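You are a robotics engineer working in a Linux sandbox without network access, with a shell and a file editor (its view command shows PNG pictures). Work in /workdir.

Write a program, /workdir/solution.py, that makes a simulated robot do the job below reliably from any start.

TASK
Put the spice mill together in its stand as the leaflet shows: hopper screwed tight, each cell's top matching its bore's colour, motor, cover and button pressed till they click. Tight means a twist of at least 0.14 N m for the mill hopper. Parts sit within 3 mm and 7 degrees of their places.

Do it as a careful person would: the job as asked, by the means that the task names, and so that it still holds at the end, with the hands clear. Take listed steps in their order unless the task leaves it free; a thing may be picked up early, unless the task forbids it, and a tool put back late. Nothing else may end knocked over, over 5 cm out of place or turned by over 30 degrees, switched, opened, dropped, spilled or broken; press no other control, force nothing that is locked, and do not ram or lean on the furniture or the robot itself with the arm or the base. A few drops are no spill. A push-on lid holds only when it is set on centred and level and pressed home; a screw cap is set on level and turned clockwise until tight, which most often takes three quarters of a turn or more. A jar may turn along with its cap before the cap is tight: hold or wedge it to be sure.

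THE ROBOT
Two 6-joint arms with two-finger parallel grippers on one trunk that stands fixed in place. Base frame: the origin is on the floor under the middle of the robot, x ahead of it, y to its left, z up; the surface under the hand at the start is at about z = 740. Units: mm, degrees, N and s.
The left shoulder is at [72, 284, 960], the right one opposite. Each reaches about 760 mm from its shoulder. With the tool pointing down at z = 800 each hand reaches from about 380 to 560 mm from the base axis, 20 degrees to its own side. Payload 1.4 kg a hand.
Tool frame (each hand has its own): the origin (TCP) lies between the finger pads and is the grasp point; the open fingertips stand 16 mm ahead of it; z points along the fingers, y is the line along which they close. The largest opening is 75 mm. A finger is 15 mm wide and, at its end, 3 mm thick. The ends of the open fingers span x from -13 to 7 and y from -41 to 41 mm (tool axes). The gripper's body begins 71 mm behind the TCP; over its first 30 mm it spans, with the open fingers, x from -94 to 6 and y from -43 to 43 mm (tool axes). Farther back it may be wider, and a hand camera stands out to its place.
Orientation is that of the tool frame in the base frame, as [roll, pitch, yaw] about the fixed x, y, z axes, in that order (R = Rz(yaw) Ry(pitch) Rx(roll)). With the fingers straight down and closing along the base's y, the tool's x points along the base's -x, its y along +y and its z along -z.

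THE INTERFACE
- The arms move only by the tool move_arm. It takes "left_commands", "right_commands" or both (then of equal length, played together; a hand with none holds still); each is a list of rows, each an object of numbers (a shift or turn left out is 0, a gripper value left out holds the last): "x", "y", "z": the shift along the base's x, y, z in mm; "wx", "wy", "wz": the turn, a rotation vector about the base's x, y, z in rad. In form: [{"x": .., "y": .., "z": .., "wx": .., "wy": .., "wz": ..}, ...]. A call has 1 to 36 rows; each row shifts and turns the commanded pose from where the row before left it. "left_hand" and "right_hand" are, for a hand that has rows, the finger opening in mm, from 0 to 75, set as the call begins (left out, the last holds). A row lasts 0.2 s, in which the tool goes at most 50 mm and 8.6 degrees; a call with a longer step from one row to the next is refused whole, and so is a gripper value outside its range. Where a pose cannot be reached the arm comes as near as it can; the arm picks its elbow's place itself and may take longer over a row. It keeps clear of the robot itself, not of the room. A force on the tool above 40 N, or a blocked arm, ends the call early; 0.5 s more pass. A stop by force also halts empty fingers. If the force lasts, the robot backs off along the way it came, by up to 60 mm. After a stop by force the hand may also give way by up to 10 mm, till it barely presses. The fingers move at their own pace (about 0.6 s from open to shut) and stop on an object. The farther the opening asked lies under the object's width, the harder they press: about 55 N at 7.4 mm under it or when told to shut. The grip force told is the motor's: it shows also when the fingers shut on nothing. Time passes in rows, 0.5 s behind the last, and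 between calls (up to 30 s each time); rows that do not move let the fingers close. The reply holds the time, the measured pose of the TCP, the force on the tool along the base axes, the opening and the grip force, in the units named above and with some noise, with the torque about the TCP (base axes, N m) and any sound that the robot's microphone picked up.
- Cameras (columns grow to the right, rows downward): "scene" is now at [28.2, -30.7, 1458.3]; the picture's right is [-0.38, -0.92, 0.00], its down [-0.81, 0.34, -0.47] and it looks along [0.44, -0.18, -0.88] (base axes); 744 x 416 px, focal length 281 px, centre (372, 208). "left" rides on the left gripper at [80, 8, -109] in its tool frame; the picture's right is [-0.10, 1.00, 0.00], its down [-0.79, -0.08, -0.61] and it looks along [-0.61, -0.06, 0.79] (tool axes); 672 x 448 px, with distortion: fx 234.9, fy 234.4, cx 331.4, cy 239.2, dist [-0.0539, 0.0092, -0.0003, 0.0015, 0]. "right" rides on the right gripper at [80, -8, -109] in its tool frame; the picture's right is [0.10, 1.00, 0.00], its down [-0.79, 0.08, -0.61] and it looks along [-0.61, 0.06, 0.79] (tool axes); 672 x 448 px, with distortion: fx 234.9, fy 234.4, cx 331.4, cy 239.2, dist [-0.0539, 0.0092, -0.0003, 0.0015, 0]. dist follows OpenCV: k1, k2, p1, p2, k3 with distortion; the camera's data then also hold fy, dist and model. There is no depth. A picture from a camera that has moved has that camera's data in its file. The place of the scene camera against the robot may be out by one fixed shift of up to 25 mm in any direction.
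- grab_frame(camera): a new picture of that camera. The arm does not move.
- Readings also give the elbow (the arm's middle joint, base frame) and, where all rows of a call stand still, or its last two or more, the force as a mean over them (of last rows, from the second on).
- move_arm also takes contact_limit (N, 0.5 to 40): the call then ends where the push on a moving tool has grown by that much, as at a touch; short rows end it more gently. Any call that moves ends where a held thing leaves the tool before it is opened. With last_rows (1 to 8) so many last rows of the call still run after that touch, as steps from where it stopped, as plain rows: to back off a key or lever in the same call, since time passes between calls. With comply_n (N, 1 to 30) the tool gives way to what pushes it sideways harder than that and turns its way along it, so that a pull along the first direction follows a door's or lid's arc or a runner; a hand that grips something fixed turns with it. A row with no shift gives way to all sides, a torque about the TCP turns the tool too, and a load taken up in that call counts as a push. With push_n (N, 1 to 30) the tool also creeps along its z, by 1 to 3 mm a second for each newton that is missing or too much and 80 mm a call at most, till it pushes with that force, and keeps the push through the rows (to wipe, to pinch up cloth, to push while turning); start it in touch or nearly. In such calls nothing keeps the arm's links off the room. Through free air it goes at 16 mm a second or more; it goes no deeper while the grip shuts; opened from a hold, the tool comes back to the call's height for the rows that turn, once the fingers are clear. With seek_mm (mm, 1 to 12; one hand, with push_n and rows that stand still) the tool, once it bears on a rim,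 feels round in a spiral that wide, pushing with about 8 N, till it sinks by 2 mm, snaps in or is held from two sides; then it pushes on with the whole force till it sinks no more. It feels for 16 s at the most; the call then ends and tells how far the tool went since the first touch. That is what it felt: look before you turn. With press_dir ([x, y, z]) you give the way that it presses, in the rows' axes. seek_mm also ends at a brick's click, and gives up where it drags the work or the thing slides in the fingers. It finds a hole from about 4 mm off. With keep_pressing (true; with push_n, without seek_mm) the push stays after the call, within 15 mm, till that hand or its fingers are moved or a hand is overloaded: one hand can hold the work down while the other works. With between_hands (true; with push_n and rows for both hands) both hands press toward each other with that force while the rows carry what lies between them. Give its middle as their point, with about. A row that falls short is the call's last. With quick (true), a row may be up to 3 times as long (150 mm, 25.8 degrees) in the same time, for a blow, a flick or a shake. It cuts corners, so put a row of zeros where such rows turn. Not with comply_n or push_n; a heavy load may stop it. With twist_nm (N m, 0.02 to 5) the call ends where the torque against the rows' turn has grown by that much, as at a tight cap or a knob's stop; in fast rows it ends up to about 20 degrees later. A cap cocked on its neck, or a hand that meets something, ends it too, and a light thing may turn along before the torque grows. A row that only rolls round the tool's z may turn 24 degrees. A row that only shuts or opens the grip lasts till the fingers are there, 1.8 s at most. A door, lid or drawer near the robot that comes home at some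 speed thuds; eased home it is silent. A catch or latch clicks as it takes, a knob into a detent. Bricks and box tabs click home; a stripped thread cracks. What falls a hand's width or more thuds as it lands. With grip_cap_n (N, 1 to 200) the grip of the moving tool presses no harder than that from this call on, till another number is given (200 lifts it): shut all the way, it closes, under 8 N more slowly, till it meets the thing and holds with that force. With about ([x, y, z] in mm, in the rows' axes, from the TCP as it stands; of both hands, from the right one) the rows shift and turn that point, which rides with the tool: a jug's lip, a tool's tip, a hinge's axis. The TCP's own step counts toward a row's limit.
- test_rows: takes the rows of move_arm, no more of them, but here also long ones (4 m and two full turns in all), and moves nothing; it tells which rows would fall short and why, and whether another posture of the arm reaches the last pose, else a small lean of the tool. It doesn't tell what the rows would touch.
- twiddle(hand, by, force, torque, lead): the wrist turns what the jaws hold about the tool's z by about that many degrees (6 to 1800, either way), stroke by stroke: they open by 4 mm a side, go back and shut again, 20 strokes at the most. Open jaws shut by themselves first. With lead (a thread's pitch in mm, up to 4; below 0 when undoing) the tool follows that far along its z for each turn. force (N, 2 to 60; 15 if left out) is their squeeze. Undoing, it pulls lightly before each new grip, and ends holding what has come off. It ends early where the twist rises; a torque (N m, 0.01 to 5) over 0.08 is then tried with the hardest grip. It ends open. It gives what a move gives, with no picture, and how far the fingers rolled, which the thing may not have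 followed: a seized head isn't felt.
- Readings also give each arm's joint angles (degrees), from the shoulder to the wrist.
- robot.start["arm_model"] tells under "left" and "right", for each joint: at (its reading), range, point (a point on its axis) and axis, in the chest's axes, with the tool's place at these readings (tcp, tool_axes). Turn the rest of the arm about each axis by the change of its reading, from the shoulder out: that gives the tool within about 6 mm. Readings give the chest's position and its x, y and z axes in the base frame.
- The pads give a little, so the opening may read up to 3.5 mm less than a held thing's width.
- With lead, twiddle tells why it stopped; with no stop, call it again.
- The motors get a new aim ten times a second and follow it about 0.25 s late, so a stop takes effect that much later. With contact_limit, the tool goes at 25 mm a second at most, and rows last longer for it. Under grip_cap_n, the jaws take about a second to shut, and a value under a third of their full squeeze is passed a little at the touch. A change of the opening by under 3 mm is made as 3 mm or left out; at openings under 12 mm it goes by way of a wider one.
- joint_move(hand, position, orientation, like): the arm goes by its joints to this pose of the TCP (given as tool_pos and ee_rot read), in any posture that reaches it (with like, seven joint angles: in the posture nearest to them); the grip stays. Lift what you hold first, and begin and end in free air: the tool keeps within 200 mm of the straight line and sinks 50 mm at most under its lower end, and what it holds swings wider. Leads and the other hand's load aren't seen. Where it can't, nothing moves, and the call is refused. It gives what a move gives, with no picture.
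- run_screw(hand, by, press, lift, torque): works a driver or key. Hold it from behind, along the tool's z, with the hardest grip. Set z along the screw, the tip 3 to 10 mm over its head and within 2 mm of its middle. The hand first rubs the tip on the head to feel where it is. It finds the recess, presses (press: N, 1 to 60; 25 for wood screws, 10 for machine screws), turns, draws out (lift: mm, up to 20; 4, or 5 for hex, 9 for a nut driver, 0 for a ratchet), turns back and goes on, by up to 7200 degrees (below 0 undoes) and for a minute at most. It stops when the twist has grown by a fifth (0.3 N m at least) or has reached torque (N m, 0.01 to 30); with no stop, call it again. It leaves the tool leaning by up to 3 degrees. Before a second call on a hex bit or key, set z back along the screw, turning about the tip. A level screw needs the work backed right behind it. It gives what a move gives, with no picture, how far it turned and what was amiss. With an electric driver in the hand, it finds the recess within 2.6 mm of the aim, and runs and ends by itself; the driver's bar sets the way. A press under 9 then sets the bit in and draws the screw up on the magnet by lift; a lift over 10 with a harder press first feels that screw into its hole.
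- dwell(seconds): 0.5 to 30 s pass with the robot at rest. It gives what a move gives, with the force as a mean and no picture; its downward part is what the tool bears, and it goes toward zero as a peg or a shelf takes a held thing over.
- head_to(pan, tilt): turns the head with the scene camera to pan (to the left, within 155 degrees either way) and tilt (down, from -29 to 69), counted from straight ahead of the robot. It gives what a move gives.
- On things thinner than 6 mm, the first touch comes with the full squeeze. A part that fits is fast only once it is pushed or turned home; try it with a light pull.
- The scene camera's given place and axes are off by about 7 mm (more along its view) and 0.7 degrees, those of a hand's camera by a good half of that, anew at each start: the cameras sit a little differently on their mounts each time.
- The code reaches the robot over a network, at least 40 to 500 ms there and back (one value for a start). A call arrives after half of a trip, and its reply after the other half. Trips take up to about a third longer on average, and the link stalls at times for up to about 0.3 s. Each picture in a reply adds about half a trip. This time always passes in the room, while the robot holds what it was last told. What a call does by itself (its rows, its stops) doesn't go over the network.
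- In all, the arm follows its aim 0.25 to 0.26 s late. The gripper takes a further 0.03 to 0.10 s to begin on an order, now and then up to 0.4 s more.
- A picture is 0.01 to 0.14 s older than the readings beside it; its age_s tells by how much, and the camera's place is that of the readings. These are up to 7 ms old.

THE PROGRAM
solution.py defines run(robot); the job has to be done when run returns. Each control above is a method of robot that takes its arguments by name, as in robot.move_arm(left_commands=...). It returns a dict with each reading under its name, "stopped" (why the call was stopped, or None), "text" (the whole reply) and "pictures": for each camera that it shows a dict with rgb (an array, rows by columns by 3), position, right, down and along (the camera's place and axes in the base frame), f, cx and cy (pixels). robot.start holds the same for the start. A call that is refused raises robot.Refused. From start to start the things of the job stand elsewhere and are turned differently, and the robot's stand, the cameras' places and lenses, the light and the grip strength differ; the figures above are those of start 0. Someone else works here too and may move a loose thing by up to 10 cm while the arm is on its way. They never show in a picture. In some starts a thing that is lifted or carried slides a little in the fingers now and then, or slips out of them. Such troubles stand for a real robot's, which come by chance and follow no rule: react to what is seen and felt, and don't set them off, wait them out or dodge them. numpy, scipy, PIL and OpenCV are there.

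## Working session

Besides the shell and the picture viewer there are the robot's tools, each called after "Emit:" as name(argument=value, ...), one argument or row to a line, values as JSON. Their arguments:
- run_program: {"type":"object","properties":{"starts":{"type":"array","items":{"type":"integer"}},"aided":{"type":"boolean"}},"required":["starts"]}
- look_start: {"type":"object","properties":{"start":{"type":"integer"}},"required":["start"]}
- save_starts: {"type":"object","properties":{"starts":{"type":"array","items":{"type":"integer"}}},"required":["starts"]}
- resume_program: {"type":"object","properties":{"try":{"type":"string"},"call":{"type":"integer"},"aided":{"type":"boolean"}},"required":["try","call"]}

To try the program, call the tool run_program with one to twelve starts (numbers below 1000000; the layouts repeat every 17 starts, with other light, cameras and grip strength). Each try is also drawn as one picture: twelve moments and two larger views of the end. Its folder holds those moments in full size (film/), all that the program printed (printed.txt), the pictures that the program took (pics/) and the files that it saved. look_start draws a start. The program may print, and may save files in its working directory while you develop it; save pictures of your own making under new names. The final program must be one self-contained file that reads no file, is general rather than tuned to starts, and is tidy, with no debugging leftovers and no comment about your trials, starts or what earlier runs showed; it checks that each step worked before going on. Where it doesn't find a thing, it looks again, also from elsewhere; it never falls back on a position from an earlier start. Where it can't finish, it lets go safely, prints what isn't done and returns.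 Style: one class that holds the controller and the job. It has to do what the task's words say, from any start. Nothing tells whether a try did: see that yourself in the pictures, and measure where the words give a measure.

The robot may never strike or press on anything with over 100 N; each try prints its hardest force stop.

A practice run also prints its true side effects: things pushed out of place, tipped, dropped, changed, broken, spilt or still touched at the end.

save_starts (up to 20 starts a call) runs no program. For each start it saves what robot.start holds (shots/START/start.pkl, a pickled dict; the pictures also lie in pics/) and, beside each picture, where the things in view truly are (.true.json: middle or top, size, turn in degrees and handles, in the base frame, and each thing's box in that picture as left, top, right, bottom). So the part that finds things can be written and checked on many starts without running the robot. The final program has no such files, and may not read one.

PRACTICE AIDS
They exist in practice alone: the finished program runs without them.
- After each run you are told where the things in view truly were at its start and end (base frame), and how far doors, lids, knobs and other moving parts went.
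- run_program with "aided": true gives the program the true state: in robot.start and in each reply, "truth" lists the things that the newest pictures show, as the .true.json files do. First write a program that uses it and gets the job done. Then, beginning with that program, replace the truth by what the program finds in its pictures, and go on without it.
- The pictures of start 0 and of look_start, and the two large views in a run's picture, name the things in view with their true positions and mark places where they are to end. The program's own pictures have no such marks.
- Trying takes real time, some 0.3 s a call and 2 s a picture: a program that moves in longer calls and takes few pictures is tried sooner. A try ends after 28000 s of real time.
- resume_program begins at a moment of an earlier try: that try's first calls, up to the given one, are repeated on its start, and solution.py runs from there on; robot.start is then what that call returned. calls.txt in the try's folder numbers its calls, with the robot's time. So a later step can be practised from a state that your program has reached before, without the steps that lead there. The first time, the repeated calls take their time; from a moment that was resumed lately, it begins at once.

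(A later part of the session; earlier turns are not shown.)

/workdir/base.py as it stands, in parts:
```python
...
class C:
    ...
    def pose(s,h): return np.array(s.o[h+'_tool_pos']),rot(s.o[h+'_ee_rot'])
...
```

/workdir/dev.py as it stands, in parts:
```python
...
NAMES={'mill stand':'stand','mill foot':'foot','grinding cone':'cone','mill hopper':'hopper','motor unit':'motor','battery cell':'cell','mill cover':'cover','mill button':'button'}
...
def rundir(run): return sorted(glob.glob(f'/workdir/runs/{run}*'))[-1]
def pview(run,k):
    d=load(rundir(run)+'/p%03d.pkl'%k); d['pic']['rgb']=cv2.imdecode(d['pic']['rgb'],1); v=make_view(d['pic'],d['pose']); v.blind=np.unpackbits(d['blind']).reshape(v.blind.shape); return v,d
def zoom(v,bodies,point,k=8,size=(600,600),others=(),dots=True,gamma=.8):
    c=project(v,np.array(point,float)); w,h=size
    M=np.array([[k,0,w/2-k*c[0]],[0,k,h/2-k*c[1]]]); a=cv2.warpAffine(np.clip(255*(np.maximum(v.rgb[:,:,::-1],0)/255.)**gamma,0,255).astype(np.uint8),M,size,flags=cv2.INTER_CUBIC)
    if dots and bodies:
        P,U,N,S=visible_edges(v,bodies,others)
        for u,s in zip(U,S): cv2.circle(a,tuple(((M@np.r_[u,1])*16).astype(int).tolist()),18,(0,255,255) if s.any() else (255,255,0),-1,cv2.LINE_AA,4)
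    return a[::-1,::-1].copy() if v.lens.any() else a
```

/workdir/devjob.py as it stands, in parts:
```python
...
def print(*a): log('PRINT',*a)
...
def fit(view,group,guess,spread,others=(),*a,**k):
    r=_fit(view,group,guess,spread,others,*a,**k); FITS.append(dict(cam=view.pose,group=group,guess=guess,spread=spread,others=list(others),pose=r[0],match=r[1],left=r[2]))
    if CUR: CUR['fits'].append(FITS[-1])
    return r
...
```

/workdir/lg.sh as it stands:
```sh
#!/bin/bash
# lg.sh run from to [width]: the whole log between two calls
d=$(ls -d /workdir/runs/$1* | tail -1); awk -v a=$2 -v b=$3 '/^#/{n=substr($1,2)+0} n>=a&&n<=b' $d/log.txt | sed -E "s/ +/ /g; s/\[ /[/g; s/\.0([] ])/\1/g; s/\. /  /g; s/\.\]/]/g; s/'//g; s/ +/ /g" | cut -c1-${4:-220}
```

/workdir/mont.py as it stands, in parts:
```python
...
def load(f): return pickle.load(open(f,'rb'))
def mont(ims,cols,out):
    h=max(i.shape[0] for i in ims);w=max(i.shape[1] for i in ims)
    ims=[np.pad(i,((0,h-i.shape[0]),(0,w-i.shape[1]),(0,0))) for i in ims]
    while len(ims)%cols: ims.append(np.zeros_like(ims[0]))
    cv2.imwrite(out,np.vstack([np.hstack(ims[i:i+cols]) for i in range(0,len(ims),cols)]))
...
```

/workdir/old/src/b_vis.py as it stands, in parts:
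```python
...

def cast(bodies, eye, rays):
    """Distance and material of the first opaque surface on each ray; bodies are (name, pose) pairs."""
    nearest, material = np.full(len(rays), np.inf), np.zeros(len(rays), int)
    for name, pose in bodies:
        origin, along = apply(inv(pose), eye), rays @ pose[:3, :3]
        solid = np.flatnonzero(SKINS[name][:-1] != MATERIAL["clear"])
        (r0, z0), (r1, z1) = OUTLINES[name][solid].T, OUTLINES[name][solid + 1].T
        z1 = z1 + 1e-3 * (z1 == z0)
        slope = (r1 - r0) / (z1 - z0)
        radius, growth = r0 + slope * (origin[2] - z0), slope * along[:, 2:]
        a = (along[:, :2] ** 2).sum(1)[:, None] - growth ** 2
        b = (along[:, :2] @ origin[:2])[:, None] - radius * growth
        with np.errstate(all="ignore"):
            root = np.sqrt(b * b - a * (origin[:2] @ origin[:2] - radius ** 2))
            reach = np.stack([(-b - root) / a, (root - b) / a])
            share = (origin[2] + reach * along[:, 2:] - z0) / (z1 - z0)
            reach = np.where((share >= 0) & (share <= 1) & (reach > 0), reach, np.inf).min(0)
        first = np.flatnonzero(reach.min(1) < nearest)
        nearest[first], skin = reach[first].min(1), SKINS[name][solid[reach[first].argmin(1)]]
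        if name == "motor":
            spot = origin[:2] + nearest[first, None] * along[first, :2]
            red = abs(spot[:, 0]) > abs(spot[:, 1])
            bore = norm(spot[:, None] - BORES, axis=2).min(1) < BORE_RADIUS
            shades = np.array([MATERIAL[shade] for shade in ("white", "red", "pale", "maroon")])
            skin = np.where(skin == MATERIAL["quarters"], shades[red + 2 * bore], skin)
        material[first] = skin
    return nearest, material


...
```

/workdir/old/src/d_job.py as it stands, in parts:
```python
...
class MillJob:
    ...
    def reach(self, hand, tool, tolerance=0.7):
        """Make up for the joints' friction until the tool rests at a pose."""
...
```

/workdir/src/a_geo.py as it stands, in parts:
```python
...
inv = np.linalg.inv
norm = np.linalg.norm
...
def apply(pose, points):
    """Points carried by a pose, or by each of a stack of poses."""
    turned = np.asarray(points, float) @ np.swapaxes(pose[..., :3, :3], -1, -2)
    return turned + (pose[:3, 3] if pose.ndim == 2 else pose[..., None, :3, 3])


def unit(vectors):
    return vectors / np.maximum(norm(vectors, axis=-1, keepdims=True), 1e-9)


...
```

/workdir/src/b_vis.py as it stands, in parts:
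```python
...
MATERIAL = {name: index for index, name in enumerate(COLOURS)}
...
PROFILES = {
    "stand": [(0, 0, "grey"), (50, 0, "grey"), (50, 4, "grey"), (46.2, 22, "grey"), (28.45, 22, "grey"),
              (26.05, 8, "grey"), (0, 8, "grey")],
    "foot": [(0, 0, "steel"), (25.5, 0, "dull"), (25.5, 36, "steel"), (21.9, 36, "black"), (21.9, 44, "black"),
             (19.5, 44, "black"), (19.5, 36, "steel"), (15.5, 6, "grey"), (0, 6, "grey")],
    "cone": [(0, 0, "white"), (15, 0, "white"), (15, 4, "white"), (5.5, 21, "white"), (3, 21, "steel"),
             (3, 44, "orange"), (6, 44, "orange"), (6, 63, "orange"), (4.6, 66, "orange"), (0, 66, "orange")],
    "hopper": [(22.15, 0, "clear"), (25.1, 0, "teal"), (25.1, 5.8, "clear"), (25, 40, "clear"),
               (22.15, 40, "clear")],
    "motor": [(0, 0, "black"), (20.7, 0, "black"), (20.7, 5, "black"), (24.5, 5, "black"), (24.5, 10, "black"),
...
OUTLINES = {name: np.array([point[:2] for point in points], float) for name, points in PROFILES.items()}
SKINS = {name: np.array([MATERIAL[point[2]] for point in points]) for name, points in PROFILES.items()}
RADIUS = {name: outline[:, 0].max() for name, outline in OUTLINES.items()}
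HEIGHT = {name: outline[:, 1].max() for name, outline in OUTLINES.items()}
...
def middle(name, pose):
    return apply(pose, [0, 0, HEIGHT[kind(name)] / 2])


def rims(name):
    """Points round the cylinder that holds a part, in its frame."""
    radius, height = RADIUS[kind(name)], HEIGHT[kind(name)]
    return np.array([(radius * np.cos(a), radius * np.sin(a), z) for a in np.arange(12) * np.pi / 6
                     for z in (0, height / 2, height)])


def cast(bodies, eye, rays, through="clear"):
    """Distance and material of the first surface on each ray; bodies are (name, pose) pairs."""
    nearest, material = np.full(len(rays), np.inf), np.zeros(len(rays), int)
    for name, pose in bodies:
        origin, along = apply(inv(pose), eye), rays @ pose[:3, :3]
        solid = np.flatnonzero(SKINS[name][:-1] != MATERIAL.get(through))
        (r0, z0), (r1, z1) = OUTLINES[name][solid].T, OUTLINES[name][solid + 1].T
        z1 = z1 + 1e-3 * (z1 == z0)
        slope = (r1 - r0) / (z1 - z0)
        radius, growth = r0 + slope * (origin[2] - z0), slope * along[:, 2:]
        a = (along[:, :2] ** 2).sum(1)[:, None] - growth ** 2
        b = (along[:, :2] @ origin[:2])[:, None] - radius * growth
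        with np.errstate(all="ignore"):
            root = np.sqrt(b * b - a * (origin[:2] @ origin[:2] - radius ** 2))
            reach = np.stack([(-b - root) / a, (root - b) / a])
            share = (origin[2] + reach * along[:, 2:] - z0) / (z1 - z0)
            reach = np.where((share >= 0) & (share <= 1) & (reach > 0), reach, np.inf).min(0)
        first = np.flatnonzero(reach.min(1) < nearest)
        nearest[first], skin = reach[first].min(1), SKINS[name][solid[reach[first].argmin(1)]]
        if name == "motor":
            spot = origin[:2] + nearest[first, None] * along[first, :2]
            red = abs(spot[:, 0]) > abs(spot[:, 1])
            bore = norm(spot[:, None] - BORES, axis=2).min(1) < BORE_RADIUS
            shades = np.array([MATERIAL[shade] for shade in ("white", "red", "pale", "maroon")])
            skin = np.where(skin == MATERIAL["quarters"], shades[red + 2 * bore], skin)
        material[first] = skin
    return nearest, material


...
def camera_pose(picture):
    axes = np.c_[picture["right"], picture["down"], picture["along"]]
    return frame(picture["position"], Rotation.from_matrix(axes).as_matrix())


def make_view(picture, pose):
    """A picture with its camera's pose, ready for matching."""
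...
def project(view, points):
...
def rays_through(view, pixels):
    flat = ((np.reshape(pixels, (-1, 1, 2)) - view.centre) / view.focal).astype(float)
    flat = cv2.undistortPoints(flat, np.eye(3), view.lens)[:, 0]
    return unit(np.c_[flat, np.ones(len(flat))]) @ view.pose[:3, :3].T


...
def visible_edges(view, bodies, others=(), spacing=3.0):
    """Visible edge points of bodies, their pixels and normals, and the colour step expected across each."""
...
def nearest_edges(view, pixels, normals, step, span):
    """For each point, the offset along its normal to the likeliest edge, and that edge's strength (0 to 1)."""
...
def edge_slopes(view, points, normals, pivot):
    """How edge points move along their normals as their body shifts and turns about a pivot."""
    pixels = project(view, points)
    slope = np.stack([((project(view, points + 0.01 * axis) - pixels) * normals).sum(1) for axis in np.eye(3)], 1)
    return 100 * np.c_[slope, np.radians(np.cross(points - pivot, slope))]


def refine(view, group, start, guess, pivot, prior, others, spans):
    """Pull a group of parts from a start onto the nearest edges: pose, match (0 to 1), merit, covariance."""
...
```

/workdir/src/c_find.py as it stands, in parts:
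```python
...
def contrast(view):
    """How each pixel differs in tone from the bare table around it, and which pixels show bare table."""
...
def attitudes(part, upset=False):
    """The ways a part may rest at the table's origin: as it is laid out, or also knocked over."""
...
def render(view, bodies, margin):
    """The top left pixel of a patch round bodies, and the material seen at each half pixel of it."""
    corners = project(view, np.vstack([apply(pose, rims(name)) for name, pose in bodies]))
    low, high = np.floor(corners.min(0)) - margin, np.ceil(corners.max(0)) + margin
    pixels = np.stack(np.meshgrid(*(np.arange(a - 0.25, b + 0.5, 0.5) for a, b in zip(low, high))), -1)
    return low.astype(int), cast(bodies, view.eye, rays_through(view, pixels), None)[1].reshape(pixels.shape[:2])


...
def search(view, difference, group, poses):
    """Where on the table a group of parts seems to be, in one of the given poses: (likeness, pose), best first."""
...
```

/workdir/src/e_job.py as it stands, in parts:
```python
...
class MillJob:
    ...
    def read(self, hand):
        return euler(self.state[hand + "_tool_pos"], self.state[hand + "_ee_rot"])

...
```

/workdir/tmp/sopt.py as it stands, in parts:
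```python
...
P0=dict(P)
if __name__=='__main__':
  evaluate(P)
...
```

```bash
cd /workdir && python ls.py 032 | awk '{k=$0; gsub(/[0-9]+/,"",k); if (k==p) {n++} else {if(n) print "   (x" n " more)"; n=0; print}; p=k}'
```

```text
== 032_start0

stand_0: D[cone] R20
foot_28: R38 c2 sink-1 proud 0.2/0.62 z770 t0
cone_53: d d d d d d d d R20 c2 sink-1 proud 1.3/0.68 z793 t0
hopper_102: R20 c3 sink+0 proud 7.8/0.60 z809 t0 proud 1.2/0.59 z804 t0
motor_167: R30 R20 #179 <play<travel<insert> ! the motor slipped out of the fingers
 "solution.py", line 1043, in locate | self.correct_scene(together[0]) | ~~~~~~~~~~~~~~~~~~^^^^^^^^^^^^^ | File "solution.py", line 961, in correct_scene | self.things[member] = frame(way) @ self.things[member] | ~~~~~~~~~~~^^^^^^^^ | KeyError: cell2 | 
END real 484 cpu 71
== 032_start1

stand_0: D[cone,hopper] L20
foot_29: R45 c2 sink-1 proud 0.0/0.58 z770 t0
cone_53: d d d d d d d d #77 <find<fetch<insert> ! the cone is nowhere to be seen
cone_77: D[cone,hopper] D[cone,hopper] D[cone,hopper] D[cone,hopper] D[cone,hopper] D[cone,hopper] D[hopper] D[hopper,cone] D[hopper] #102 <find<fetch<insert> ! the cone is nowhere to be seen
cone_102: D[hopper,cone] D[hopper] R0 #109 <plan<plan<take<fetch<insert> ! no grasp for the cone
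cone_109: #109 <plan<plan<take<fetch<insert> ! no grasp for the cone
   (x3 more)
cone_109: #109 <plan<plan<take<fetch<insert> ! no grasp for the cone ! cone, hopper, motor, cell0, cell1, cell2, cell3, cover, button
END real 433 cpu 127
== 032_start2

stand_0: D[cone] L38
foot_28: R30 c2 sink-1 proud -0.3/0.53 z770 t0
cone_52: d d d d d d d d #76 <find<fetch<insert> ! the cone is nowhere to be seen
cone_76: D[cone] D[cone] D[cone] D[] #86 <plan<plan<take<fetch<insert> ! no grasp for the cone
cone_86: #86 <plan<plan<take<fetch<insert> ! no grasp for the cone
   (x4 more)
cone_86: #86 <plan<plan<take<fetch<insert> ! no grasp for the cone ! cone, hopper, motor, cell0, cell1, cell2, cell3, cover, button
END real 333 cpu 69
== 032_start3

stand_0: D[cone,cell2,cell3] L30
foot_28: R30 c4 sink+3 proud -0.5/0.58 z770 t0
cone_59: d d d d d d d d #83 <find<fetch<insert> ! the cone is nowhere to be seen
cone_83: D[cone,cell3] D[cell3] D[cell3,cone] D[cell3,cone] D[cell3] D[cell3,cone] D[cell3] D[cell3,cone] D[cell3,cone] #108 <find<fetch<insert> ! the cone is nowhere to be seen
cone_108: D[cell3,cone] D[cell3] R10 #115 <expect<take<fetch<insert> ! the cone is not where it was
cone_115: D[cell3,cone] D[cell3,cone] D[cell3] R10 #125 <expect<take<fetch<insert> ! the cone is not where it was
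cone_125: D[cone] D[cone] D[cone] D[cone] D[] D[] D[cone] D[] D[cone] #148 <find<fetch<insert> ! the cone is nowhere to be seen
cone_148: D[cone,cell3] D[cell3] R0 R10 #158 <expect<take<fetch<insert> ! the cone is not where it was
cone_158: D[cone] D[cone] D[] L20 c4 sink-1 proud 0.2/0.69 z793 t0
hopper_197: L20 c7 sink+0 proud 6.7/0.50 z809 t0 proud 0.1/0.42 z804 t0
motor_273: L20 c2 sink-0 proud 2.7/0.66 z847 t0
cell0_311: L-20 #313 <expect<take<fetch<insert> ! the cell is not where it was
 "solution.py", line 1043, in locate | self.correct_scene(together[0]) | ~~~~~~~~~~~~~~~~~~^^^^^^^^^^^^^ | File "solution.py", line 961, in correct_scene | self.things[member] = frame(way) @ self.things[member] | ~~~~~~~~~~~^^^^^^^^ | KeyError: cell3 | 
END real 1119 cpu 338
== 032_start4

stand_0: D[cone] L20 L30
foot_29: L50 L38 c2 sink-0 proud -0.2/0.64 z770 t0
cone_56: d d d d d d d d #80 <find<fetch<insert> ! the cone is nowhere to be seen
cone_80: D[] #82 <plan<plan<take<fetch<insert> ! no grasp for the cone
cone_82: #82 <plan<plan<take<fetch<insert> ! no grasp for the cone
   (x4 more)
cone_82: #82 <plan<plan<take<fetch<insert> ! no grasp for the cone ! cone, hopper, motor, cell0, cell1, cell2, cell3, cover, button
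END real 270 cpu 59
== 032_start5

stand_0: D[] L20
foot_29: L45 L38 c2 sink-0 proud -0.5/0.62 z770 t0
cone_55: L45 L38 c2 sink-1 proud 0.6/0.76 z793 t0
hopper_80: L30 L20 c3 sink-0 proud 8.1/0.58 z809 t0 proud -0.1/0.39 z804 t0
motor_144: R38 #156 <expect<insert> ! the stand is not where it was
motor_156: D[] #160 <expect<insert> ! the stand is not where it was
motor_160: D[stand] d R0 #221 <fetch<insert> ! the motor cant be held as it has to be
motor_221: R0 R10 R0 #287 <fetch<insert> ! the motor cant be held as it has to be
motor_287: R0 #352 <fetch<insert> ! the motor cant be held as it has to be
   (x1 more)
motor_420: R0 R10 R0 #486 <fetch<insert> ! the motor cant be held as it has to be
motor_486: R0 R10 R0 #553 <fetch<insert> ! the motor cant be held as it has to be ! motor, cell0, cell1, cell2, cell3, cover, button
END real 1082 cpu 136
```

```bash
cd /workdir && cat tmp/sv.py; cat > tmp/c1.py <<'E'
exec(open('dev.py').read())
ims=[]
for run in ['031','032_start0','032_start1','032_start2','032_start3','032_start4','032_start5']:
    pic,truth,sh,things,space,room=load(sorted(glob.glob(rundir(run)+'/scene*.pkl'))[0])
    v=make_view(pic,camera_pose(pic)); D,bare=contrast(v)
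    t=[t for t in truth if t['name']=='grinding cone']
    if not t: print(run,'no truth'); continue
    c=np.array(t[0]['centre'])
    hits=search(v,D,[('cone',np.eye(4))],attitudes('cone'))
    print(run,c,[(round(float(s),2),(middle('cone',p)-c)[:2].round().tolist()) for s,p in hits[:4]])
    p=min(hits,key=lambda h:norm(middle('cone',h[1])-c))[1]
    ims.append(zoom(v,[('cone',p)],middle('cone',p),8,(260,300),dots=False))
mont(ims,4,'tmp/a.png')
E
python tmp/c1.py
```

```text
import sys; sys.path.insert(0,'/workdir')
from dev import *
for s,p,C,T in load('tmp/sdata.pkl')[int(sys.argv[1]):int(sys.argv[2])]:
    v=make_view(p,C); t0=time.time(); D,bare=contrast(v); out=[]
    for n in ('motor','stand','button','cell','cone','foot','hopper','cover'):
        H=search(v,D,[(n,np.eye(4))],attitudes(n)); Q=[q for m,q in T if m==n]; o=[]; k=4 if n=='cell' else 1
        for sc,P in H[:k+1]:
            t=min(Q,key=lambda t:norm(middle(n,t)-middle(n,P))) if Q else np.eye(4); d=norm(middle(n,P)-middle(n,t))
            o.append(f"{sc*100:.0f}"+((f"/{angle(P[:3,2],t[:3,2]):.0f}°" if angle(P[:3,2],t[:3,2])>12 else '') if d<10 else '(%d,%d)'%tuple(middle(n,P)[:2]) if n=='cover' else 'x'))
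            if d<10: D[silhouette(v,n,P,9 if n=='cell' else 1)]=0
        out.append(n[:3]+' '+' '.join(o))
    print(s,'%.0fs'%(time.time()-t0),'; '.join(out),flush=True)
031 [678.   6. 773.] [(0.43, [17.0, -1.0]), (0.39, [-100.0, -144.0]), (0.36, [-61.0, -826.0]), (0.31, [-331.0, -129.0])]
032_start0 [ 421. -452.  773.] [(0.89, [10.0, 1.0]), (0.33, [-30.0, 68.0])]
032_start1 [502. 270. 773.] [(0.89, [-33.0, -8.0]), (0.37, [166.0, -1060.0]), (0.32, [109.0, -119.0]), (0.31, [226.0, -384.0])]
032_start2 [398.  95. 773.] [(0.91, [12.0, 5.0]), (0.42, [97.0, 63.0]), (0.38, [214.0, -850.0]), (0.36, [280.0, -856.0])]
032_start3 [331. 270. 773.] [(0.89, [15.0, -5.0]), (0.35, [53.0, -103.0]), (0.35, [227.0, -63.0]), (0.35, [162.0, -251.0])]
032_start4 [428. 331. 773.] [(0.91, [2.0, -7.0]), (0.38, [243.0, -1043.0])]
032_start5 [597. -10. 773.] [(0.87, [-9.0, 4.0]), (0.34, [48.0, -731.0]), (0.34, [110.0, -734.0]), (0.33, [194.0, -114.0])]
```

View /workdir/tmp/a.png

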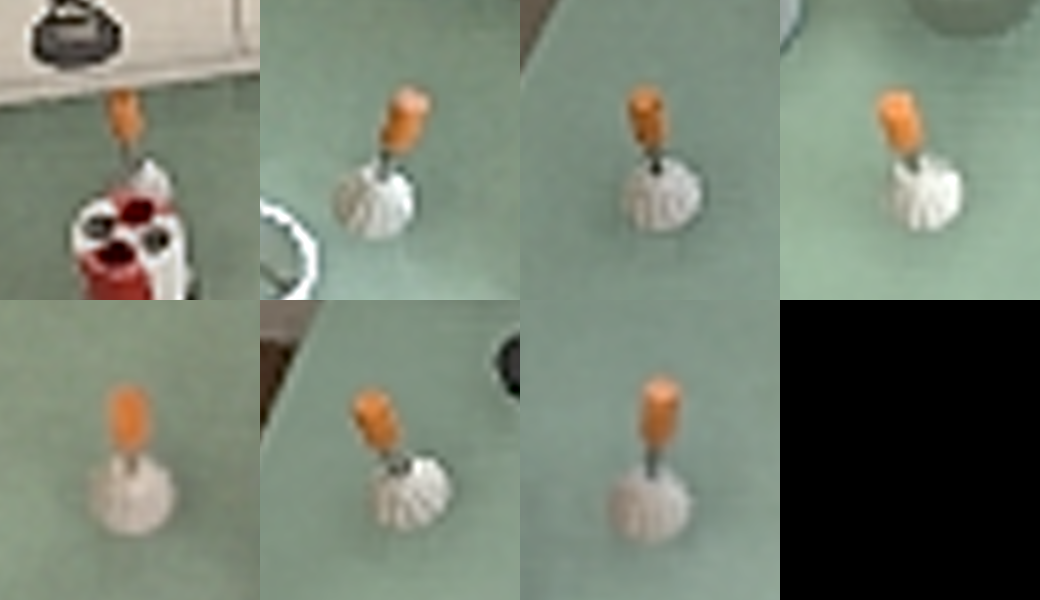

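```bash
cd /workdir && grep -h DETECT runs/032_start[0-4]/log.txt | grep -v "DETECT 0s" | awk 'length>300' | head -3 | sed -E 's/ +/ /g' | cut -c1-520; cat > ov.py <<'E'
# ov.py run pic[:fit[:zoom]] ... : overlays of the fits
exec(open('/workdir/dev.py').read())
ims=[]; run=None; cols=3; size=420
for a in sys.argv[1:]:
    if a.startswith('r'): run=a[1:]; continue
    if a.startswith('c'): cols=int(a[1:]); continue
    if a.startswith('s'): size=int(a[1:]); continue
    p=a.split(':'); v,d=pview(run,int(p[0]))
    if len(p)==1: ims.append(np.clip(v.rgb,0,255).astype(np.uint8)[::-1,::-1,::-1].copy()); continue
    f=d['fits'][int(p[1])]; v.pose=f['cam']; v.eye=v.pose[:3,3]; P=f['guess'] if 'g' in p[3:] else f['pose']; B=[(n,P@q) for n,q in f['group']]
    pts=np.vstack([apply(q,rims(n)) for n,q in B]); k=float(p[2]) if len(p)>2 and p[2] else size*.8/np.ptp(project(v,pts),axis=0).max()
    im=zoom(v,B,(pts.min(0)+pts.max(0))/2,k,(size,size),f['others'],dots='n' not in p[3:]); cv2.putText(im,f"{a} {d['hand']} m{f['match']:.2f}",(4,16),0,.5,(0,0,255),1); ims.append(im)
mont(ims,cols,'/workdir/tmp/a.png')
E
./lg.sh 032_start5 150 160 170
```

```text
 DETECT 61s lost ['cone'] stand [ 384. -131.] [ 8.6 10.6 0. ]; foot [ 684. -262.] [15.9 5.1 0. ]; hopper [ 408. -373.] [10.7 4.3 0. ]; motor [ 551. -224.] [13. 7.8 0. ]; cell0 [ 246. -350.] [ 3.3 6.5 -0. ]; cell1 [ 467. -486.] [231.8 -96. -8.1]; cell2 [ 450. -470.] [215.1 -80.4 -8. ]; cell3 [ 254. -317.] [ 2.6 7. -0. ]; cover [ 333. -541.] [ 6.6 -9.2 0.5]; button [ 417. -587.] [ 8.4 -1.3 0. ]
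 DETECT 63s lost ['cone', 'hopper'] stand [492. 132.] [-30.2 -7.4 0. ]; foot [604. 6.] [-29.3 -8.2 0. ]; motor [534. -77.] [-24.9 -11.1 0. ]; cell0 [483. 268.] [ 9.7 279.9 -8. ]; cell1 [441. -58.] [-29.3 -13. -0. ]; cell2 [ 434. -125.] [-28.7 -11.8 -0. ]; cell3 [442. -21.] [-31.1 -9.5 -0. ]; cover [602. 183.] [-27.9 -6.7 0.5]; button [369. 137.] [-31.1 -9.6 0. ]
 DETECT 48s lost ['cone', 'hopper'] stand [302. 32.] [ 0. -9.9 0. ]; motor [562. -76.] [ 3.2 -10. 0. ]; cell0 [512. 268.] [ 38.9 279.9 -8. ]; cell1 [468. -90.] [ 0.6 -11.1 -0. ]; cell2 [470. -57.] [ -0.5 -12.1 -0. ]; cell3 [ 464. -125.] [ 0.5 -12.3 -0. ]; cover [631. 186.] [ 1.5 -4.2 0.5]; button [400. 137.] [-0.5 -9.6 0. ]
#150 t359 right=6 contact_limit=12 [544.3 63 784.4] [179.7 37.9 -150.3] F[-2.2 -0.6 0.5] T[0.01 0.03 -0.07] g72.0/0.1
#151 t360 right=1 right_hand=0 [545.4 63.8 785.1] [179.7 38.1 -150] F[-0.89 -0.63 0.89] T[0.08 0.02 -0.01] g43.4/52.3
#152 t362 right=3 [543.4 63.3 794.2] [179.8 37.4 -149.9] F[0.4 0.7 -1.6] T[-0.02 -0.03 0] g43.4/52.0
#153 t364 right=7 [531.5 56.1 837.6] [179.8 37.5 -149.8] F[1.29 1.28 -1.42] T[0.01 -0.03 0.01] g43.4/51.6
#154 grab right pic 41
 load motor m 0.60 (0.60 0.60) change [-0.4 -0.1 0.9 -0.1 0.4 -0.3] axis [0.8 0.4 57.3] truth [535 56 821] t1 y69 est-truth [1 1.5 0.2]
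#155 t368 right=15 [299 -53.6 896.2] [-179.6 38.2 -135.3] F[0.7 0.51 -0.55] T[-0.01 0.04 0] g43.4/51.5
#156 grab right pic 42
 locate right [hopper, foot] m 0.33 moved [0 0 0] axis [0.6 0 57.3] truth [301 -49 804] t0 y100 est-truth [2.4 0.5 0 ] err [0.5 -1.5 1.2 0.1 0 1.1]
 locate right [hopper, foot] m 0.33 moved [0 0 0] axis [0.6 0 57.3] truth [301 -49 804] t0 y100 est-truth [2.4 0.5 0 ] err [0.5 -1.5 1.2 0.1 0 1.1]
 AT expect < insert
PRINT motor: the stand is not where it was
STEP motor_156 real 414 cpu 54
#157 t374 right=21 [128.9 -530.6 1021.6] [-179.6 1 104] F[-0.3 1.1 -2] T[-0.01 0.03 -0.01] g43.4/51.7
#158 grab scene pic 43
 DETECT 16s lost [] stand [300 -50] [0.2 -1.6 -0 ]; cell0 [453 86] [1.9 3.2 -0 ]; cell1 [432 20] [-1.6 3.2 -0 ]; cell2 [441 53] [-2.1 2.6 -0 ]; cell3 [424 -15] [-1 1.4 -0
#159 t395 right=25 [294.5 -53.2 894.5] [180 37.4 -135.2] F[0.09 0.28 -0.19] T[-0.02 0 -0.01] g43.2/51.7
#160 grab right pic 44
 locate right [hopper, foot] m 0.33 moved [0 0 0] axis [0 0 57.3] truth [301 -49 804] t0 y100 est-truth [-0.8 -0.6 -0 ] err [0.5 -1.5 1.2 0.1 0.1 1.1]
 AT expect < insert
PRINT motor: the stand is not where it was
STEP motor_160 real 459 cpu 70
```

```bash
cd /workdir && grep -n "grab" runs/032_start5/log.txt | sed -n 36,40p; grep -n -A1 "grab" runs/031_start10/log.txt | grep -B1 "hopper', 'foot" | grep grab | head -4; python ov.py r032_start5 42:0 42:0::n 38:0 r031 58:0 58:0::n 57:0
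```

```text
165:#103 grab left pic 35
173:#108 grab left pic 36
180:#112 grab right pic 37
213:#144 grab right pic 38
220:#146 grab right pic 39
309:#203 grab left pic 60
314:#206 grab right pic 61
316:#207 grab left pic 62
320:#209 grab right pic 63
```

View /workdir/tmp/a.png

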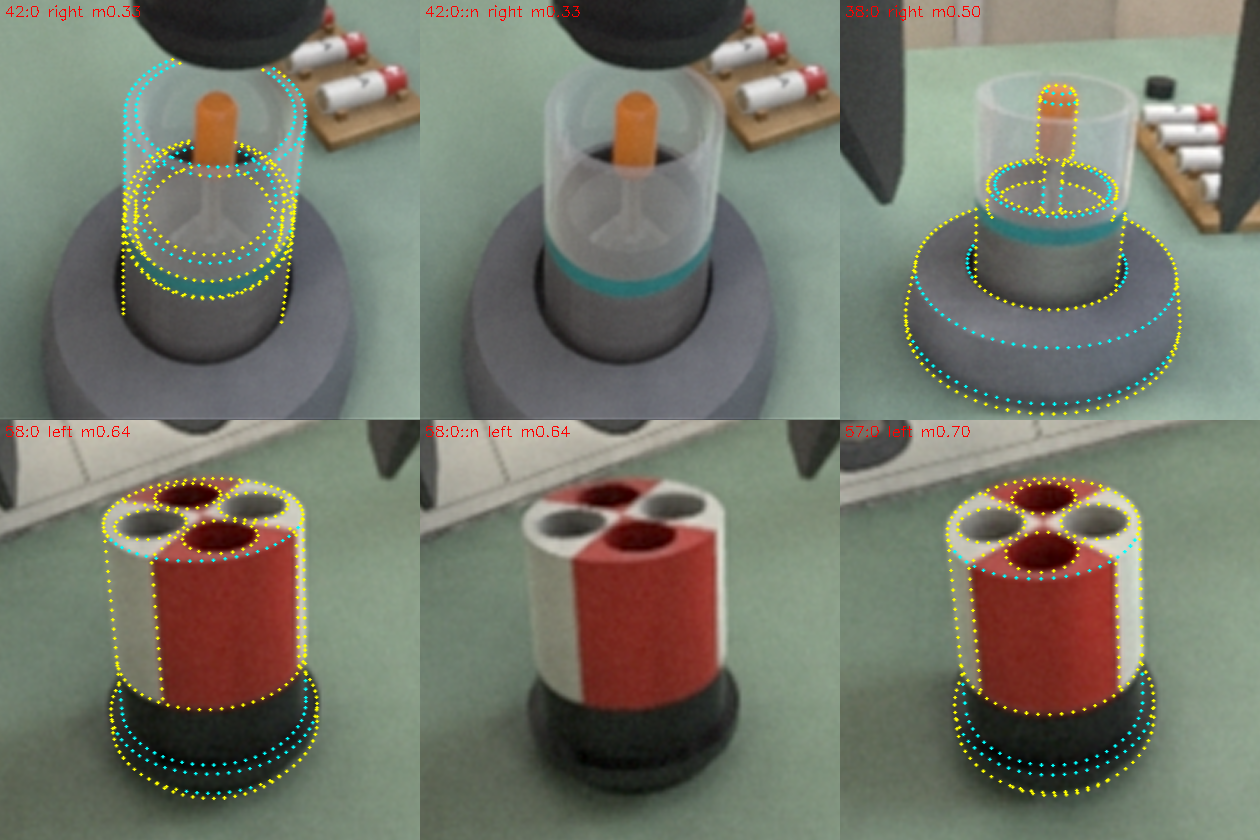

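```bash
cd /workdir && cat > tmp/idx.py <<'E'
exec(open('dev.py').read())
for run in sys.argv[1:]:
    o=[]
    for f in sorted(glob.glob(rundir(run)+'/p[0-9]*.pkl')):
        d=load(f); o.append(f"{d['k']}{d['hand'][0]}:"+','.join('+'.join(n[:3] for n,_ in x['group']) for x in d['fits'][:2]))
    print(run,' '.join(o))
E
python tmp/idx.py 032_start5 | cut -c1-900; python ov.py r032_start5 c4 s320 26:0::n 26:0 28:0::n 29:1::n 29:1 30:1::n 30:1 30:0 12:0::n 12:0 15:0::n 15:0
```

```text
032_start5 1l:sta 2l:sta 3l:sta 4l:sta,sta 5l:sta 6l:sta 7r:sta 8l:foo 9l:foo 10l:foo,foo 11l:sta,foo 12r:sta,foo 13l:sta,foo 14r:sta,foo 15l:sta,foo 16l:sta,foo 17l:con 18l:con 19l:con,con 20l:foo+sta,con 21r:foo+sta,con 22l:foo+sta,con 23r:foo+sta,con 24l:foo+sta,con 25l:sta+foo,con 26l:hop 27l:hop 28l:hop,hop 29l:foo+con,hop 30r:foo+con,hop 31l:foo+con,hop 32r:foo+con,hop 33l:foo+con,hop 34r:foo+con,hop 35l:foo+con,hop 36l:sta+foo+con,hop 37r:sta+foo 38r:sta+foo+con,hop 39r:mot 40r:mot 41r:mot,mot 42r:hop+foo,hop+foo 44r:hop+foo 46l:sta+foo+con+hop 47r:mot 48r:mot 49r:mot,mot 50r:mot 51r:mot 52r:mot,mot 53r:mot 54r:mot 55r:mot,mot 56r:mot 57r:mot 58r:mot,mot 59r:mot 60r:mot 61r:mot,mot 62r:mot 63r:mot 64r:mot,mot 65r:mot 66r:mot 67r:mot,mot 68r:mot 69r:mot 70r:mot,mot 71r:mot 72r:mot 73r:mot,mot 74r:mot 75r:mot 76r:mot,mot 77r:mot 78r:mot 79r:mot,mot 80r:mot 81r:mot 82r:mot,mot 83r:mo
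```

View /workdir/tmp/a.png

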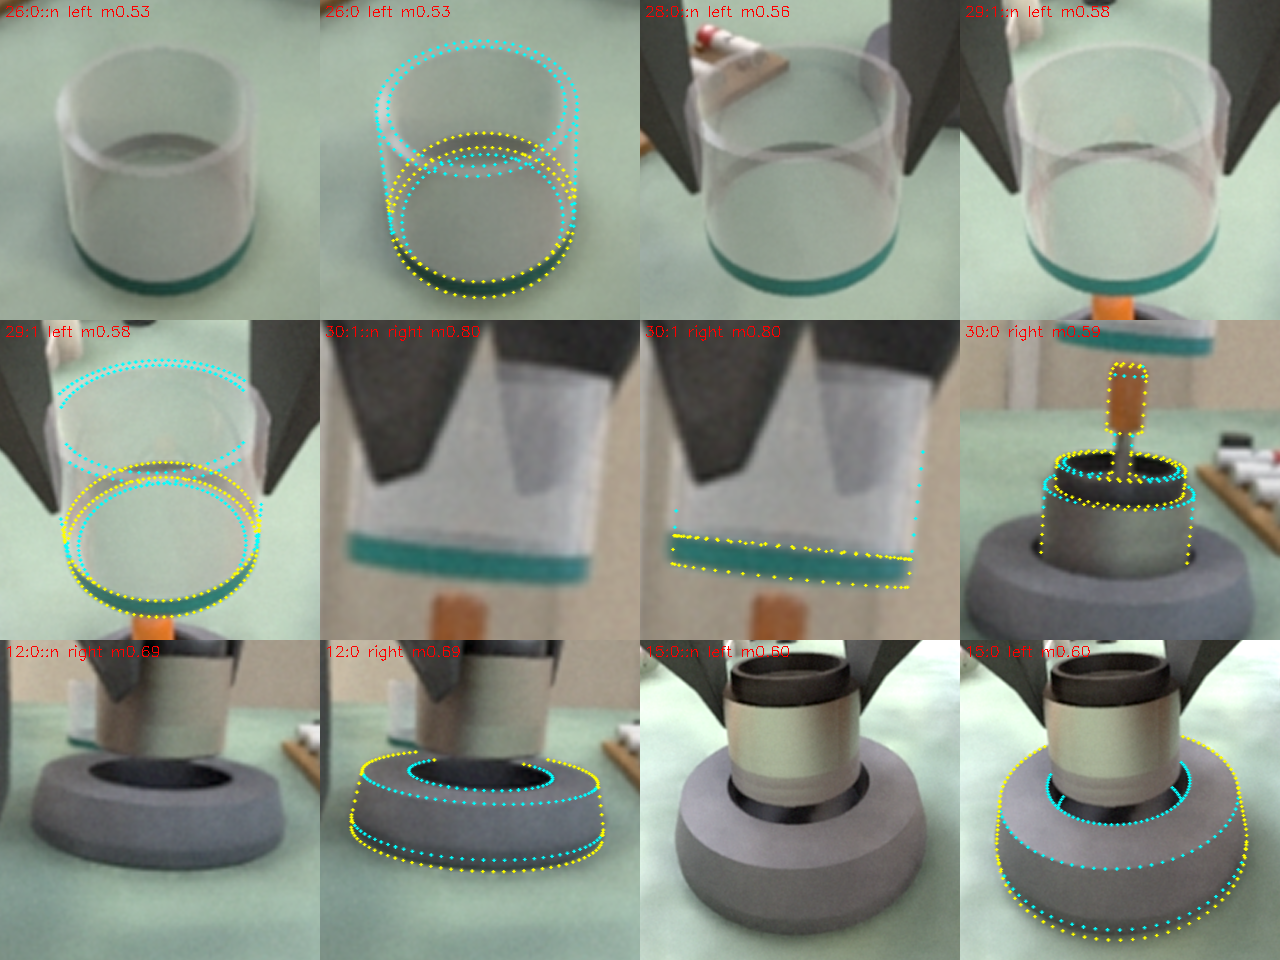

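```bash
cd /workdir && python - <<'E'
s=open('src/b_vis.py').read()
s=s.replace('''def cast(bodies, eye, rays, through="clear"):''','''def cast(bodies, eye, rays):''')
s=s.replace('''        solid = np.flatnonzero(SKINS[name][:-1] != MATERIAL.get(through))
        (r0, z0), (r1, z1) = OUTLINES[name][solid].T, OUTLINES[name][solid + 1].T
''','''        (r0, z0), (r1, z1) = OUTLINES[name][:-1].T, OUTLINES[name][1:].T
''')
s=s.replace("SKINS[name][solid[reach[first].argmin(1)]]","SKINS[name][reach[first].argmin(1)]")
s=s.replace('''    "hopper": [(22.15, 0, "clear"), (25.1, 0, "teal"), (25.1, 5.8, "clear"), (25, 40, "clear"),
               (22.15, 40, "clear")],''','''    "hopper": [(22.2, 40, "clear"), (25, 40, "clear"), (25, 5.8, "teal"), (25, 0, "teal")],''')
s=s.replace('(28.45, 22, "grey"),\n              (26.05, 8, "grey")','(28.45, 22, "black"),\n              (26.05, 8, "grey")')
open('src/b_vis.py','w').write(s)
s=open('src/c_find.py').read()
s=s.replace("rays_through(view, pixels), None)","rays_through(view, pixels))")
open('src/c_find.py','w').write(s)
E
cat > cal2.py <<'E'
# bundle adjustment of the profiles over saved fits: cal2.py kinds runs...
exec(open('/workdir/dev.py').read())
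import collections
def dataset(runs,want,per=6,least=.3):
    out=[]
    for run in runs:
        got=collections.defaultdict(list)
        for f in sorted(glob.glob(rundir(run)+'/p[0-9]*.pkl')):
            d=load(f)
            for i,x in enumerate(d['fits']):
                ks=tuple(n for n,_ in x['group'])
                if x['match']>least and set(ks)&set(want) and d['truth']:
                    n,q=x['group'][0]; c=middle(n,x['pose']@q); T=[t for t in d['truth'] if NAMES.get(t['name'])==n]
                    if T and min(norm(c-t['centre']) for t in T)<16: got[ks,d['hand']].append((d['k'],i))
        for key,L in got.items():
            for j in sorted(set(np.linspace(0,len(L)-1,per).round().astype(int))): out.append((run,*L[j]))
    return out
def getfit(run,k,i):
    v,d=pview(run,k); f=d['fits'][i]; v.pose=f['cam']; v.eye=v.pose[:3,3]; return v,f
def owner(B,P):
    """for each point: body, vertex a, vertex b, share, radial and axial directions"""
    best=np.full(len(P),9.); out=[None]*len(P)
    for n,q in B:
        L=apply(inv(q),P); rz=np.c_[np.hypot(L[:,0],L[:,1]),L[:,2]]; O=OUTLINES[n]; rad=unit(L*[1,1,0])@q[:3,:3].T
        for a in range(len(O)):
            d=norm(rz-O[a],axis=1)
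            for j in np.flatnonzero((d<1e-3)&(d<best)): best[j]=0; out[j]=(n,a,a,0,rad[j],q[:3,2])
        for a in range(len(O)-1):
            e=O[a+1]-O[a]; s=np.clip((rz-O[a])@e/(e@e),0,1); d=norm(rz-O[a]-s[:,None]*e,axis=1)
            if abs(e[1])>2:
                for j in np.flatnonzero((d<1e-3)&(best>0)): best[j]=0; out[j]=(n,a,a+1,s[j],rad[j],q[:3,2])
    return out
if __name__=='__main__':
    want=sys.argv[1].split(','); data=[getfit(*x) for x in dataset(sys.argv[2:],want,3)]; print(len(data),'fits')
    idx={}; 
    for n in want:
        for a in range(len(OUTLINES[n])): idx[n,a]=2*len(idx)
    N=2*len(idx); O0={n:OUTLINES[n].copy() for n in want}
    for it,span in enumerate((1.5,1.2,1,.8)):
        H=np.zeros((N,N)); g=np.zeros(N); ms=collections.defaultdict(list); st=collections.defaultdict(list)
        for v,f in data:
            piv=np.mean([middle(n,f['pose']@q) for n,q in f['group']],0); prior=inv(np.diag([5,5,5,1.5,1.5,3.])**2)
            f['pose'],m,_,_=refine(v,f['group'],f['pose'],f['pose'],piv,prior,f['others'],(1.5,1,.8)); ms['+'.join(n for n,_ in f['group'])].append(m)
            B=[(n,f['pose']@q) for n,q in f['group']]; P,U,Nn,S=visible_edges(v,B,f['others'])
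            if len(P)<20: continue
            miss,sg=nearest_edges(v,U,Nn,S,span); A=edge_slopes(v,P,Nn,piv); J=np.zeros((len(P),N))
            for j,o in enumerate(owner(B,P)):
                if o and o[0] in want:
                    n,a,b,s,rad,ax=o; st[n,a,b].append((sg[j]*np.exp(-.5*(miss[j]/.8)**2),S[j].any()))
                    for vv,w in ((a,1-s),(b,s)): J[j,idx[n,vv]]+=w*A[j,:3]@rad; J[j,idx[n,vv]+1]+=w*A[j,:3]@ax
            w=sg**2/((.5*span)**2+miss**2)/20; AA=A.T*w@A+prior; AJ=A.T*w@J
            H+=J.T*w@J-AJ.T@inv(AA)@AJ; g+=J.T@(w*miss)-AJ.T@inv(AA)@(A.T@(w*miss))
        pr=np.ones(N)/1.5**2; cur=np.concatenate([(OUTLINES[n]-O0[n]).ravel() for n in want])
        for (n,a),k in idx.items():
            if O0[n][a,0] in (0,RADIUS[n]): pr[k]=1e3 if O0[n][a,0]==0 else 100
            if O0[n][a,1] in (0,HEIGHT[n]): pr[k+1]=100
        dx=np.linalg.solve(H+np.diag(pr),g-pr*cur); sd=np.sqrt(np.diag(inv(H+np.diag(pr))))
        for (n,a),k in idx.items(): OUTLINES[n][a]+=dx[k:k+2]*[O0[n][a,0]>0,1]
        if it in (0,3): print({k:f'{np.min(m):.2f}/{np.mean(m):.2f}' for k,m in ms.items()})
    for (n,a),k in idx.items():
        def rate(key): x=np.array(st.get(key,[[0,0]]),float); return f'{len(x):5d} {x[:,0].mean():.2f} s{x[:,1].mean():.1f}'
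        print(n,a,O0[n][a],'->',OUTLINES[n][a].round(1),'sd',sd[k:k+2].round(1),PROFILES[n][a][2],'ring',rate((n,a,a)),'side',rate((n,a,a+1)))
E
time python cal2.py stand,foot,cone,hopper,motor,cell 031 032_start0 032_start1 032_start2 032_start3 032_start4 032_start5
```

```text
229 fits
{'stand': '0.43/0.62', 'foot': '0.44/0.62', 'cone': '0.44/0.64', 'foot+stand': '0.50/0.59', 'stand+foot': '0.51/0.60', 'hopper': '0.41/0.73', 'foot+cone': '0.50/0.61', 'stand+foot+cone': '0.52/0.59', 'motor': '0.60/0.67', 'hopper+foot': '0.42/0.51', 'stand+foot+cone+hopper': '0.50/0.57', 'stand+foot+cone+hopper+motor': '0.64/0.69', 'cell': '0.62/0.76'}
{'stand': '0.47/0.69', 'foot': '0.45/0.65', 'cone': '0.50/0.68', 'foot+stand': '0.52/0.63', 'stand+foot': '0.51/0.61', 'hopper': '0.41/0.74', 'foot+cone': '0.48/0.62', 'stand+foot+cone': '0.54/0.65', 'motor': '0.62/0.70', 'hopper+foot': '0.43/0.52', 'stand+foot+cone+hopper': '0.49/0.56', 'stand+foot+cone+hopper+motor': '0.66/0.70', 'cell': '0.64/0.77'}
stand 0 [0. 0.] -> [0. 0.] sd [0.  0.1] grey ring     1 0.00 s0.0 side     1 0.00 s0.0
stand 1 [50.  0.] -> [49.7  0.2] sd [0.1 0.1] grey ring  1810 0.74 s1.0 side     1 0.00 s0.0
stand 2 [50.  4.] -> [50.2  1.5] sd [0.1 0.1] grey ring  3163 0.68 s0.9 side  1057 0.44 s1.0
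stand 3 [46.2 22. ] -> [46.4 21.8] sd [0.1 0.1] grey ring  5921 0.65 s0.5 side     1 0.00 s0.0
stand 4 [28.45 22.  ] -> [28.5 21.9] sd [0.1 0.1] black ring  3551 0.71 s0.9 side     1 0.00 s0.0
stand 5 [26.05  8.  ] -> [26.   7.9] sd [0.2 0.2] grey ring   800 0.55 s1.0 side     1 0.00 s0.0
stand 6 [0. 8.] -> [0. 8.] sd [0.  1.5] grey ring     1 0.00 s0.0 side     1 0.00 s0.0
foot 0 [0. 0.] -> [0. 0.] sd [0.  0.1] steel ring     1 0.00 s0.0 side     1 0.00 s0.0
foot 1 [25.5  0. ] -> [25.5  0.1] sd [0.1 0.1] dull ring  1015 0.49 s0.8 side  2504 0.56 s0.7
foot 2 [25.5 36. ] -> [25.5 36. ] sd [0.1 0.1] steel ring  3509 0.61 s0.4 side     1 0.00 s0.0
foot 3 [21.9 36. ] -> [21.9 35.4] sd [0.1 0.2] black ring  1613 0.48 s1.0 side   342 0.67 s1.0
foot 4 [21.9 44. ] -> [21.5 43.9] sd [0.1 0.1] black ring  2927 0.61 s0.6 side     1 0.00 s0.0
foot 5 [19.5 44. ] -> [19.6 44.2] sd [0.1 0.1] black ring  2809 0.56 s0.6 side     1 0.00 s0.0
foot 6 [19.5 36. ] -> [19.3 36.4] sd [0.2 0.2] steel ring   881 0.86 s1.0 side     1 0.00 s0.0
foot 7 [15.5  6. ] -> [15.3  5.8] sd [1.3 1.4] grey ring    69 0.05 s1.0 side     1 0.00 s0.0
foot 8 [0. 6.] -> [0. 6.] sd [0.  1.5] grey ring     1 0.00 s0.0 side     1 0.00 s0.0
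cone 0 [0. 0.] -> [0. 0.] sd [0.  0.1] white ring     1 0.00 s0.0 side     1 0.00 s0.0
cone 1 [15.  0.] -> [15.  0.] sd [0.1 0.1] white ring   293 0.80 s1.0 side    38 0.73 s1.0
cone 2 [15.  4.] -> [15.   4.9] sd [0.1 0.4] white ring   402 0.35 s0.5 side   296 0.71 s1.0
cone 3 [ 5.5 21. ] -> [ 5.7 20.3] sd [0.2 0.3] white ring   254 0.51 s0.5 side     1 0.00 s0.0
cone 4 [ 3. 21.] -> [ 2.8 20. ] sd [0.2 0.4] steel ring    64 0.75 s1.0 side   398 0.67 s0.2
cone 5 [ 3. 44.] -> [ 3.  44.1] sd [0.2 0.9] orange ring     5 0.69 s1.0 side     1 0.00 s0.0
cone 6 [ 6. 44.] -> [ 5.9 44.1] sd [0.2 0.3] orange ring   177 0.69 s1.0 side   304 0.75 s1.0
cone 7 [ 6. 63.] -> [ 6.  62.9] sd [0.1 0.4] orange ring   256 0.40 s0.5 side    48 0.78 s1.0
cone 8 [ 4.6 66. ] -> [ 4.7 66. ] sd [0.2 0.1] orange ring   327 0.62 s0.6 side     1 0.00 s0.0
cone 9 [ 0. 66.] -> [ 0. 66.] sd [0.  0.1] orange ring     1 0.00 s0.0 side     1 0.00 s0.0
hopper 0 [22.2 40. ] -> [21.8 40. ] sd [0.1 0.1] clear ring  1336 0.55 s0.1 side     1 0.00 s0.0
hopper 1 [25. 40.] -> [25. 40.] sd [0.1 0.1] clear ring  1585 0.50 s0.1 side     1 0.00 s0.0
hopper 2 [25.   5.8] -> [25.1  5.7] sd [0.1 0.1] teal ring  1350 0.79 s0.9 side     1 0.00 s0.0
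hopper 3 [25.  0.] -> [25. -0.] sd [0.1 0.1] teal ring  1308 0.62 s0.9 side     1 0.00 s0.0
motor 0 [0. 0.] -> [0. 0.] sd [0.  0.1] black ring     1 0.00 s0.0 side     1 0.00 s0.0
motor 1 [20.7  0. ] -> [19.9 -0. ] sd [0.3 0.1] black ring   184 0.92 s1.0 side     8 0.19 s1.0
motor 2 [20.7  5. ] -> [21.1  5.5] sd [1.3 1.1] black ring    85 0.08 s0.0 side     1 0.00 s0.0
motor 3 [24.5  5. ] -> [24.5  6.4] sd [0.1 0.3] black ring   486 0.69 s0.8 side    49 0.68 s1.0
motor 4 [24.5 10. ] -> [24.7 10.5] sd [0.1 0.3] black ring   699 0.40 s0.5 side     1 0.00 s0.0
motor 5 [21.9 10. ] -> [21.8 10.8] sd [0.2 0.5] black ring   463 0.22 s0.0 side   195 0.68 s0.7
motor 6 [21.9 24. ] -> [22.  23.8] sd [0.1 0.2] quarters ring   460 0.87 s1.0 side   741 0.83 s1.0
motor 7 [21.9 58. ] -> [22.1 58. ] sd [0.1 0.1] quarters ring   806 0.72 s0.6 side     1 0.00 s0.0
motor 8 [ 0. 58.] -> [ 0. 58.] sd [0.  0.1] quarters ring     1 0.00 s0.0 side     1 0.00 s0.0
cell 0 [0. 0.] -> [0. 0.] sd [0.  0.1] steel ring     1 0.00 s0.0 side     1 0.00 s0.0
cell 1 [5. 0.] -> [4.7 0. ] sd [0.6 0.1] white ring    22 0.81 s0.9 side     1 0.00 s0.0
cell 2 [6.95 0.  ] -> [ 7. -0.] sd [0.1 0.1] white ring    69 0.65 s0.8 side   162 0.79 s1.0
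cell 3 [ 6.95 34.6 ] -> [ 7.  34.5] sd [0.1 0.4] red ring    46 0.93 s1.0 side    30 0.74 s1.0
cell 4 [ 6.95 48.85] -> [ 6.9 49. ] sd [0.1 0.6] red ring    39 0.73 s0.8 side     1 0.00 s0.0
cell 5 [ 2.2  48.85] -> [ 2.1 49. ] sd [1.5 1.4] steel ring     4 0.08 s1.0 side     1 0.00 s0.0
cell 6 [ 2.2 50. ] -> [ 2.2 50. ] sd [1.1 0.1] steel ring    10 0.57 s0.8 side     1 0.00 s0.0
cell 7 [ 0. 50.] -> [ 0. 50.] sd [0.  0.1] steel ring     1 0.00 s0.0 side     1 0.00 s0.0
real	0m30.616s
user	0m53.733s
sys	0m1.683s
```

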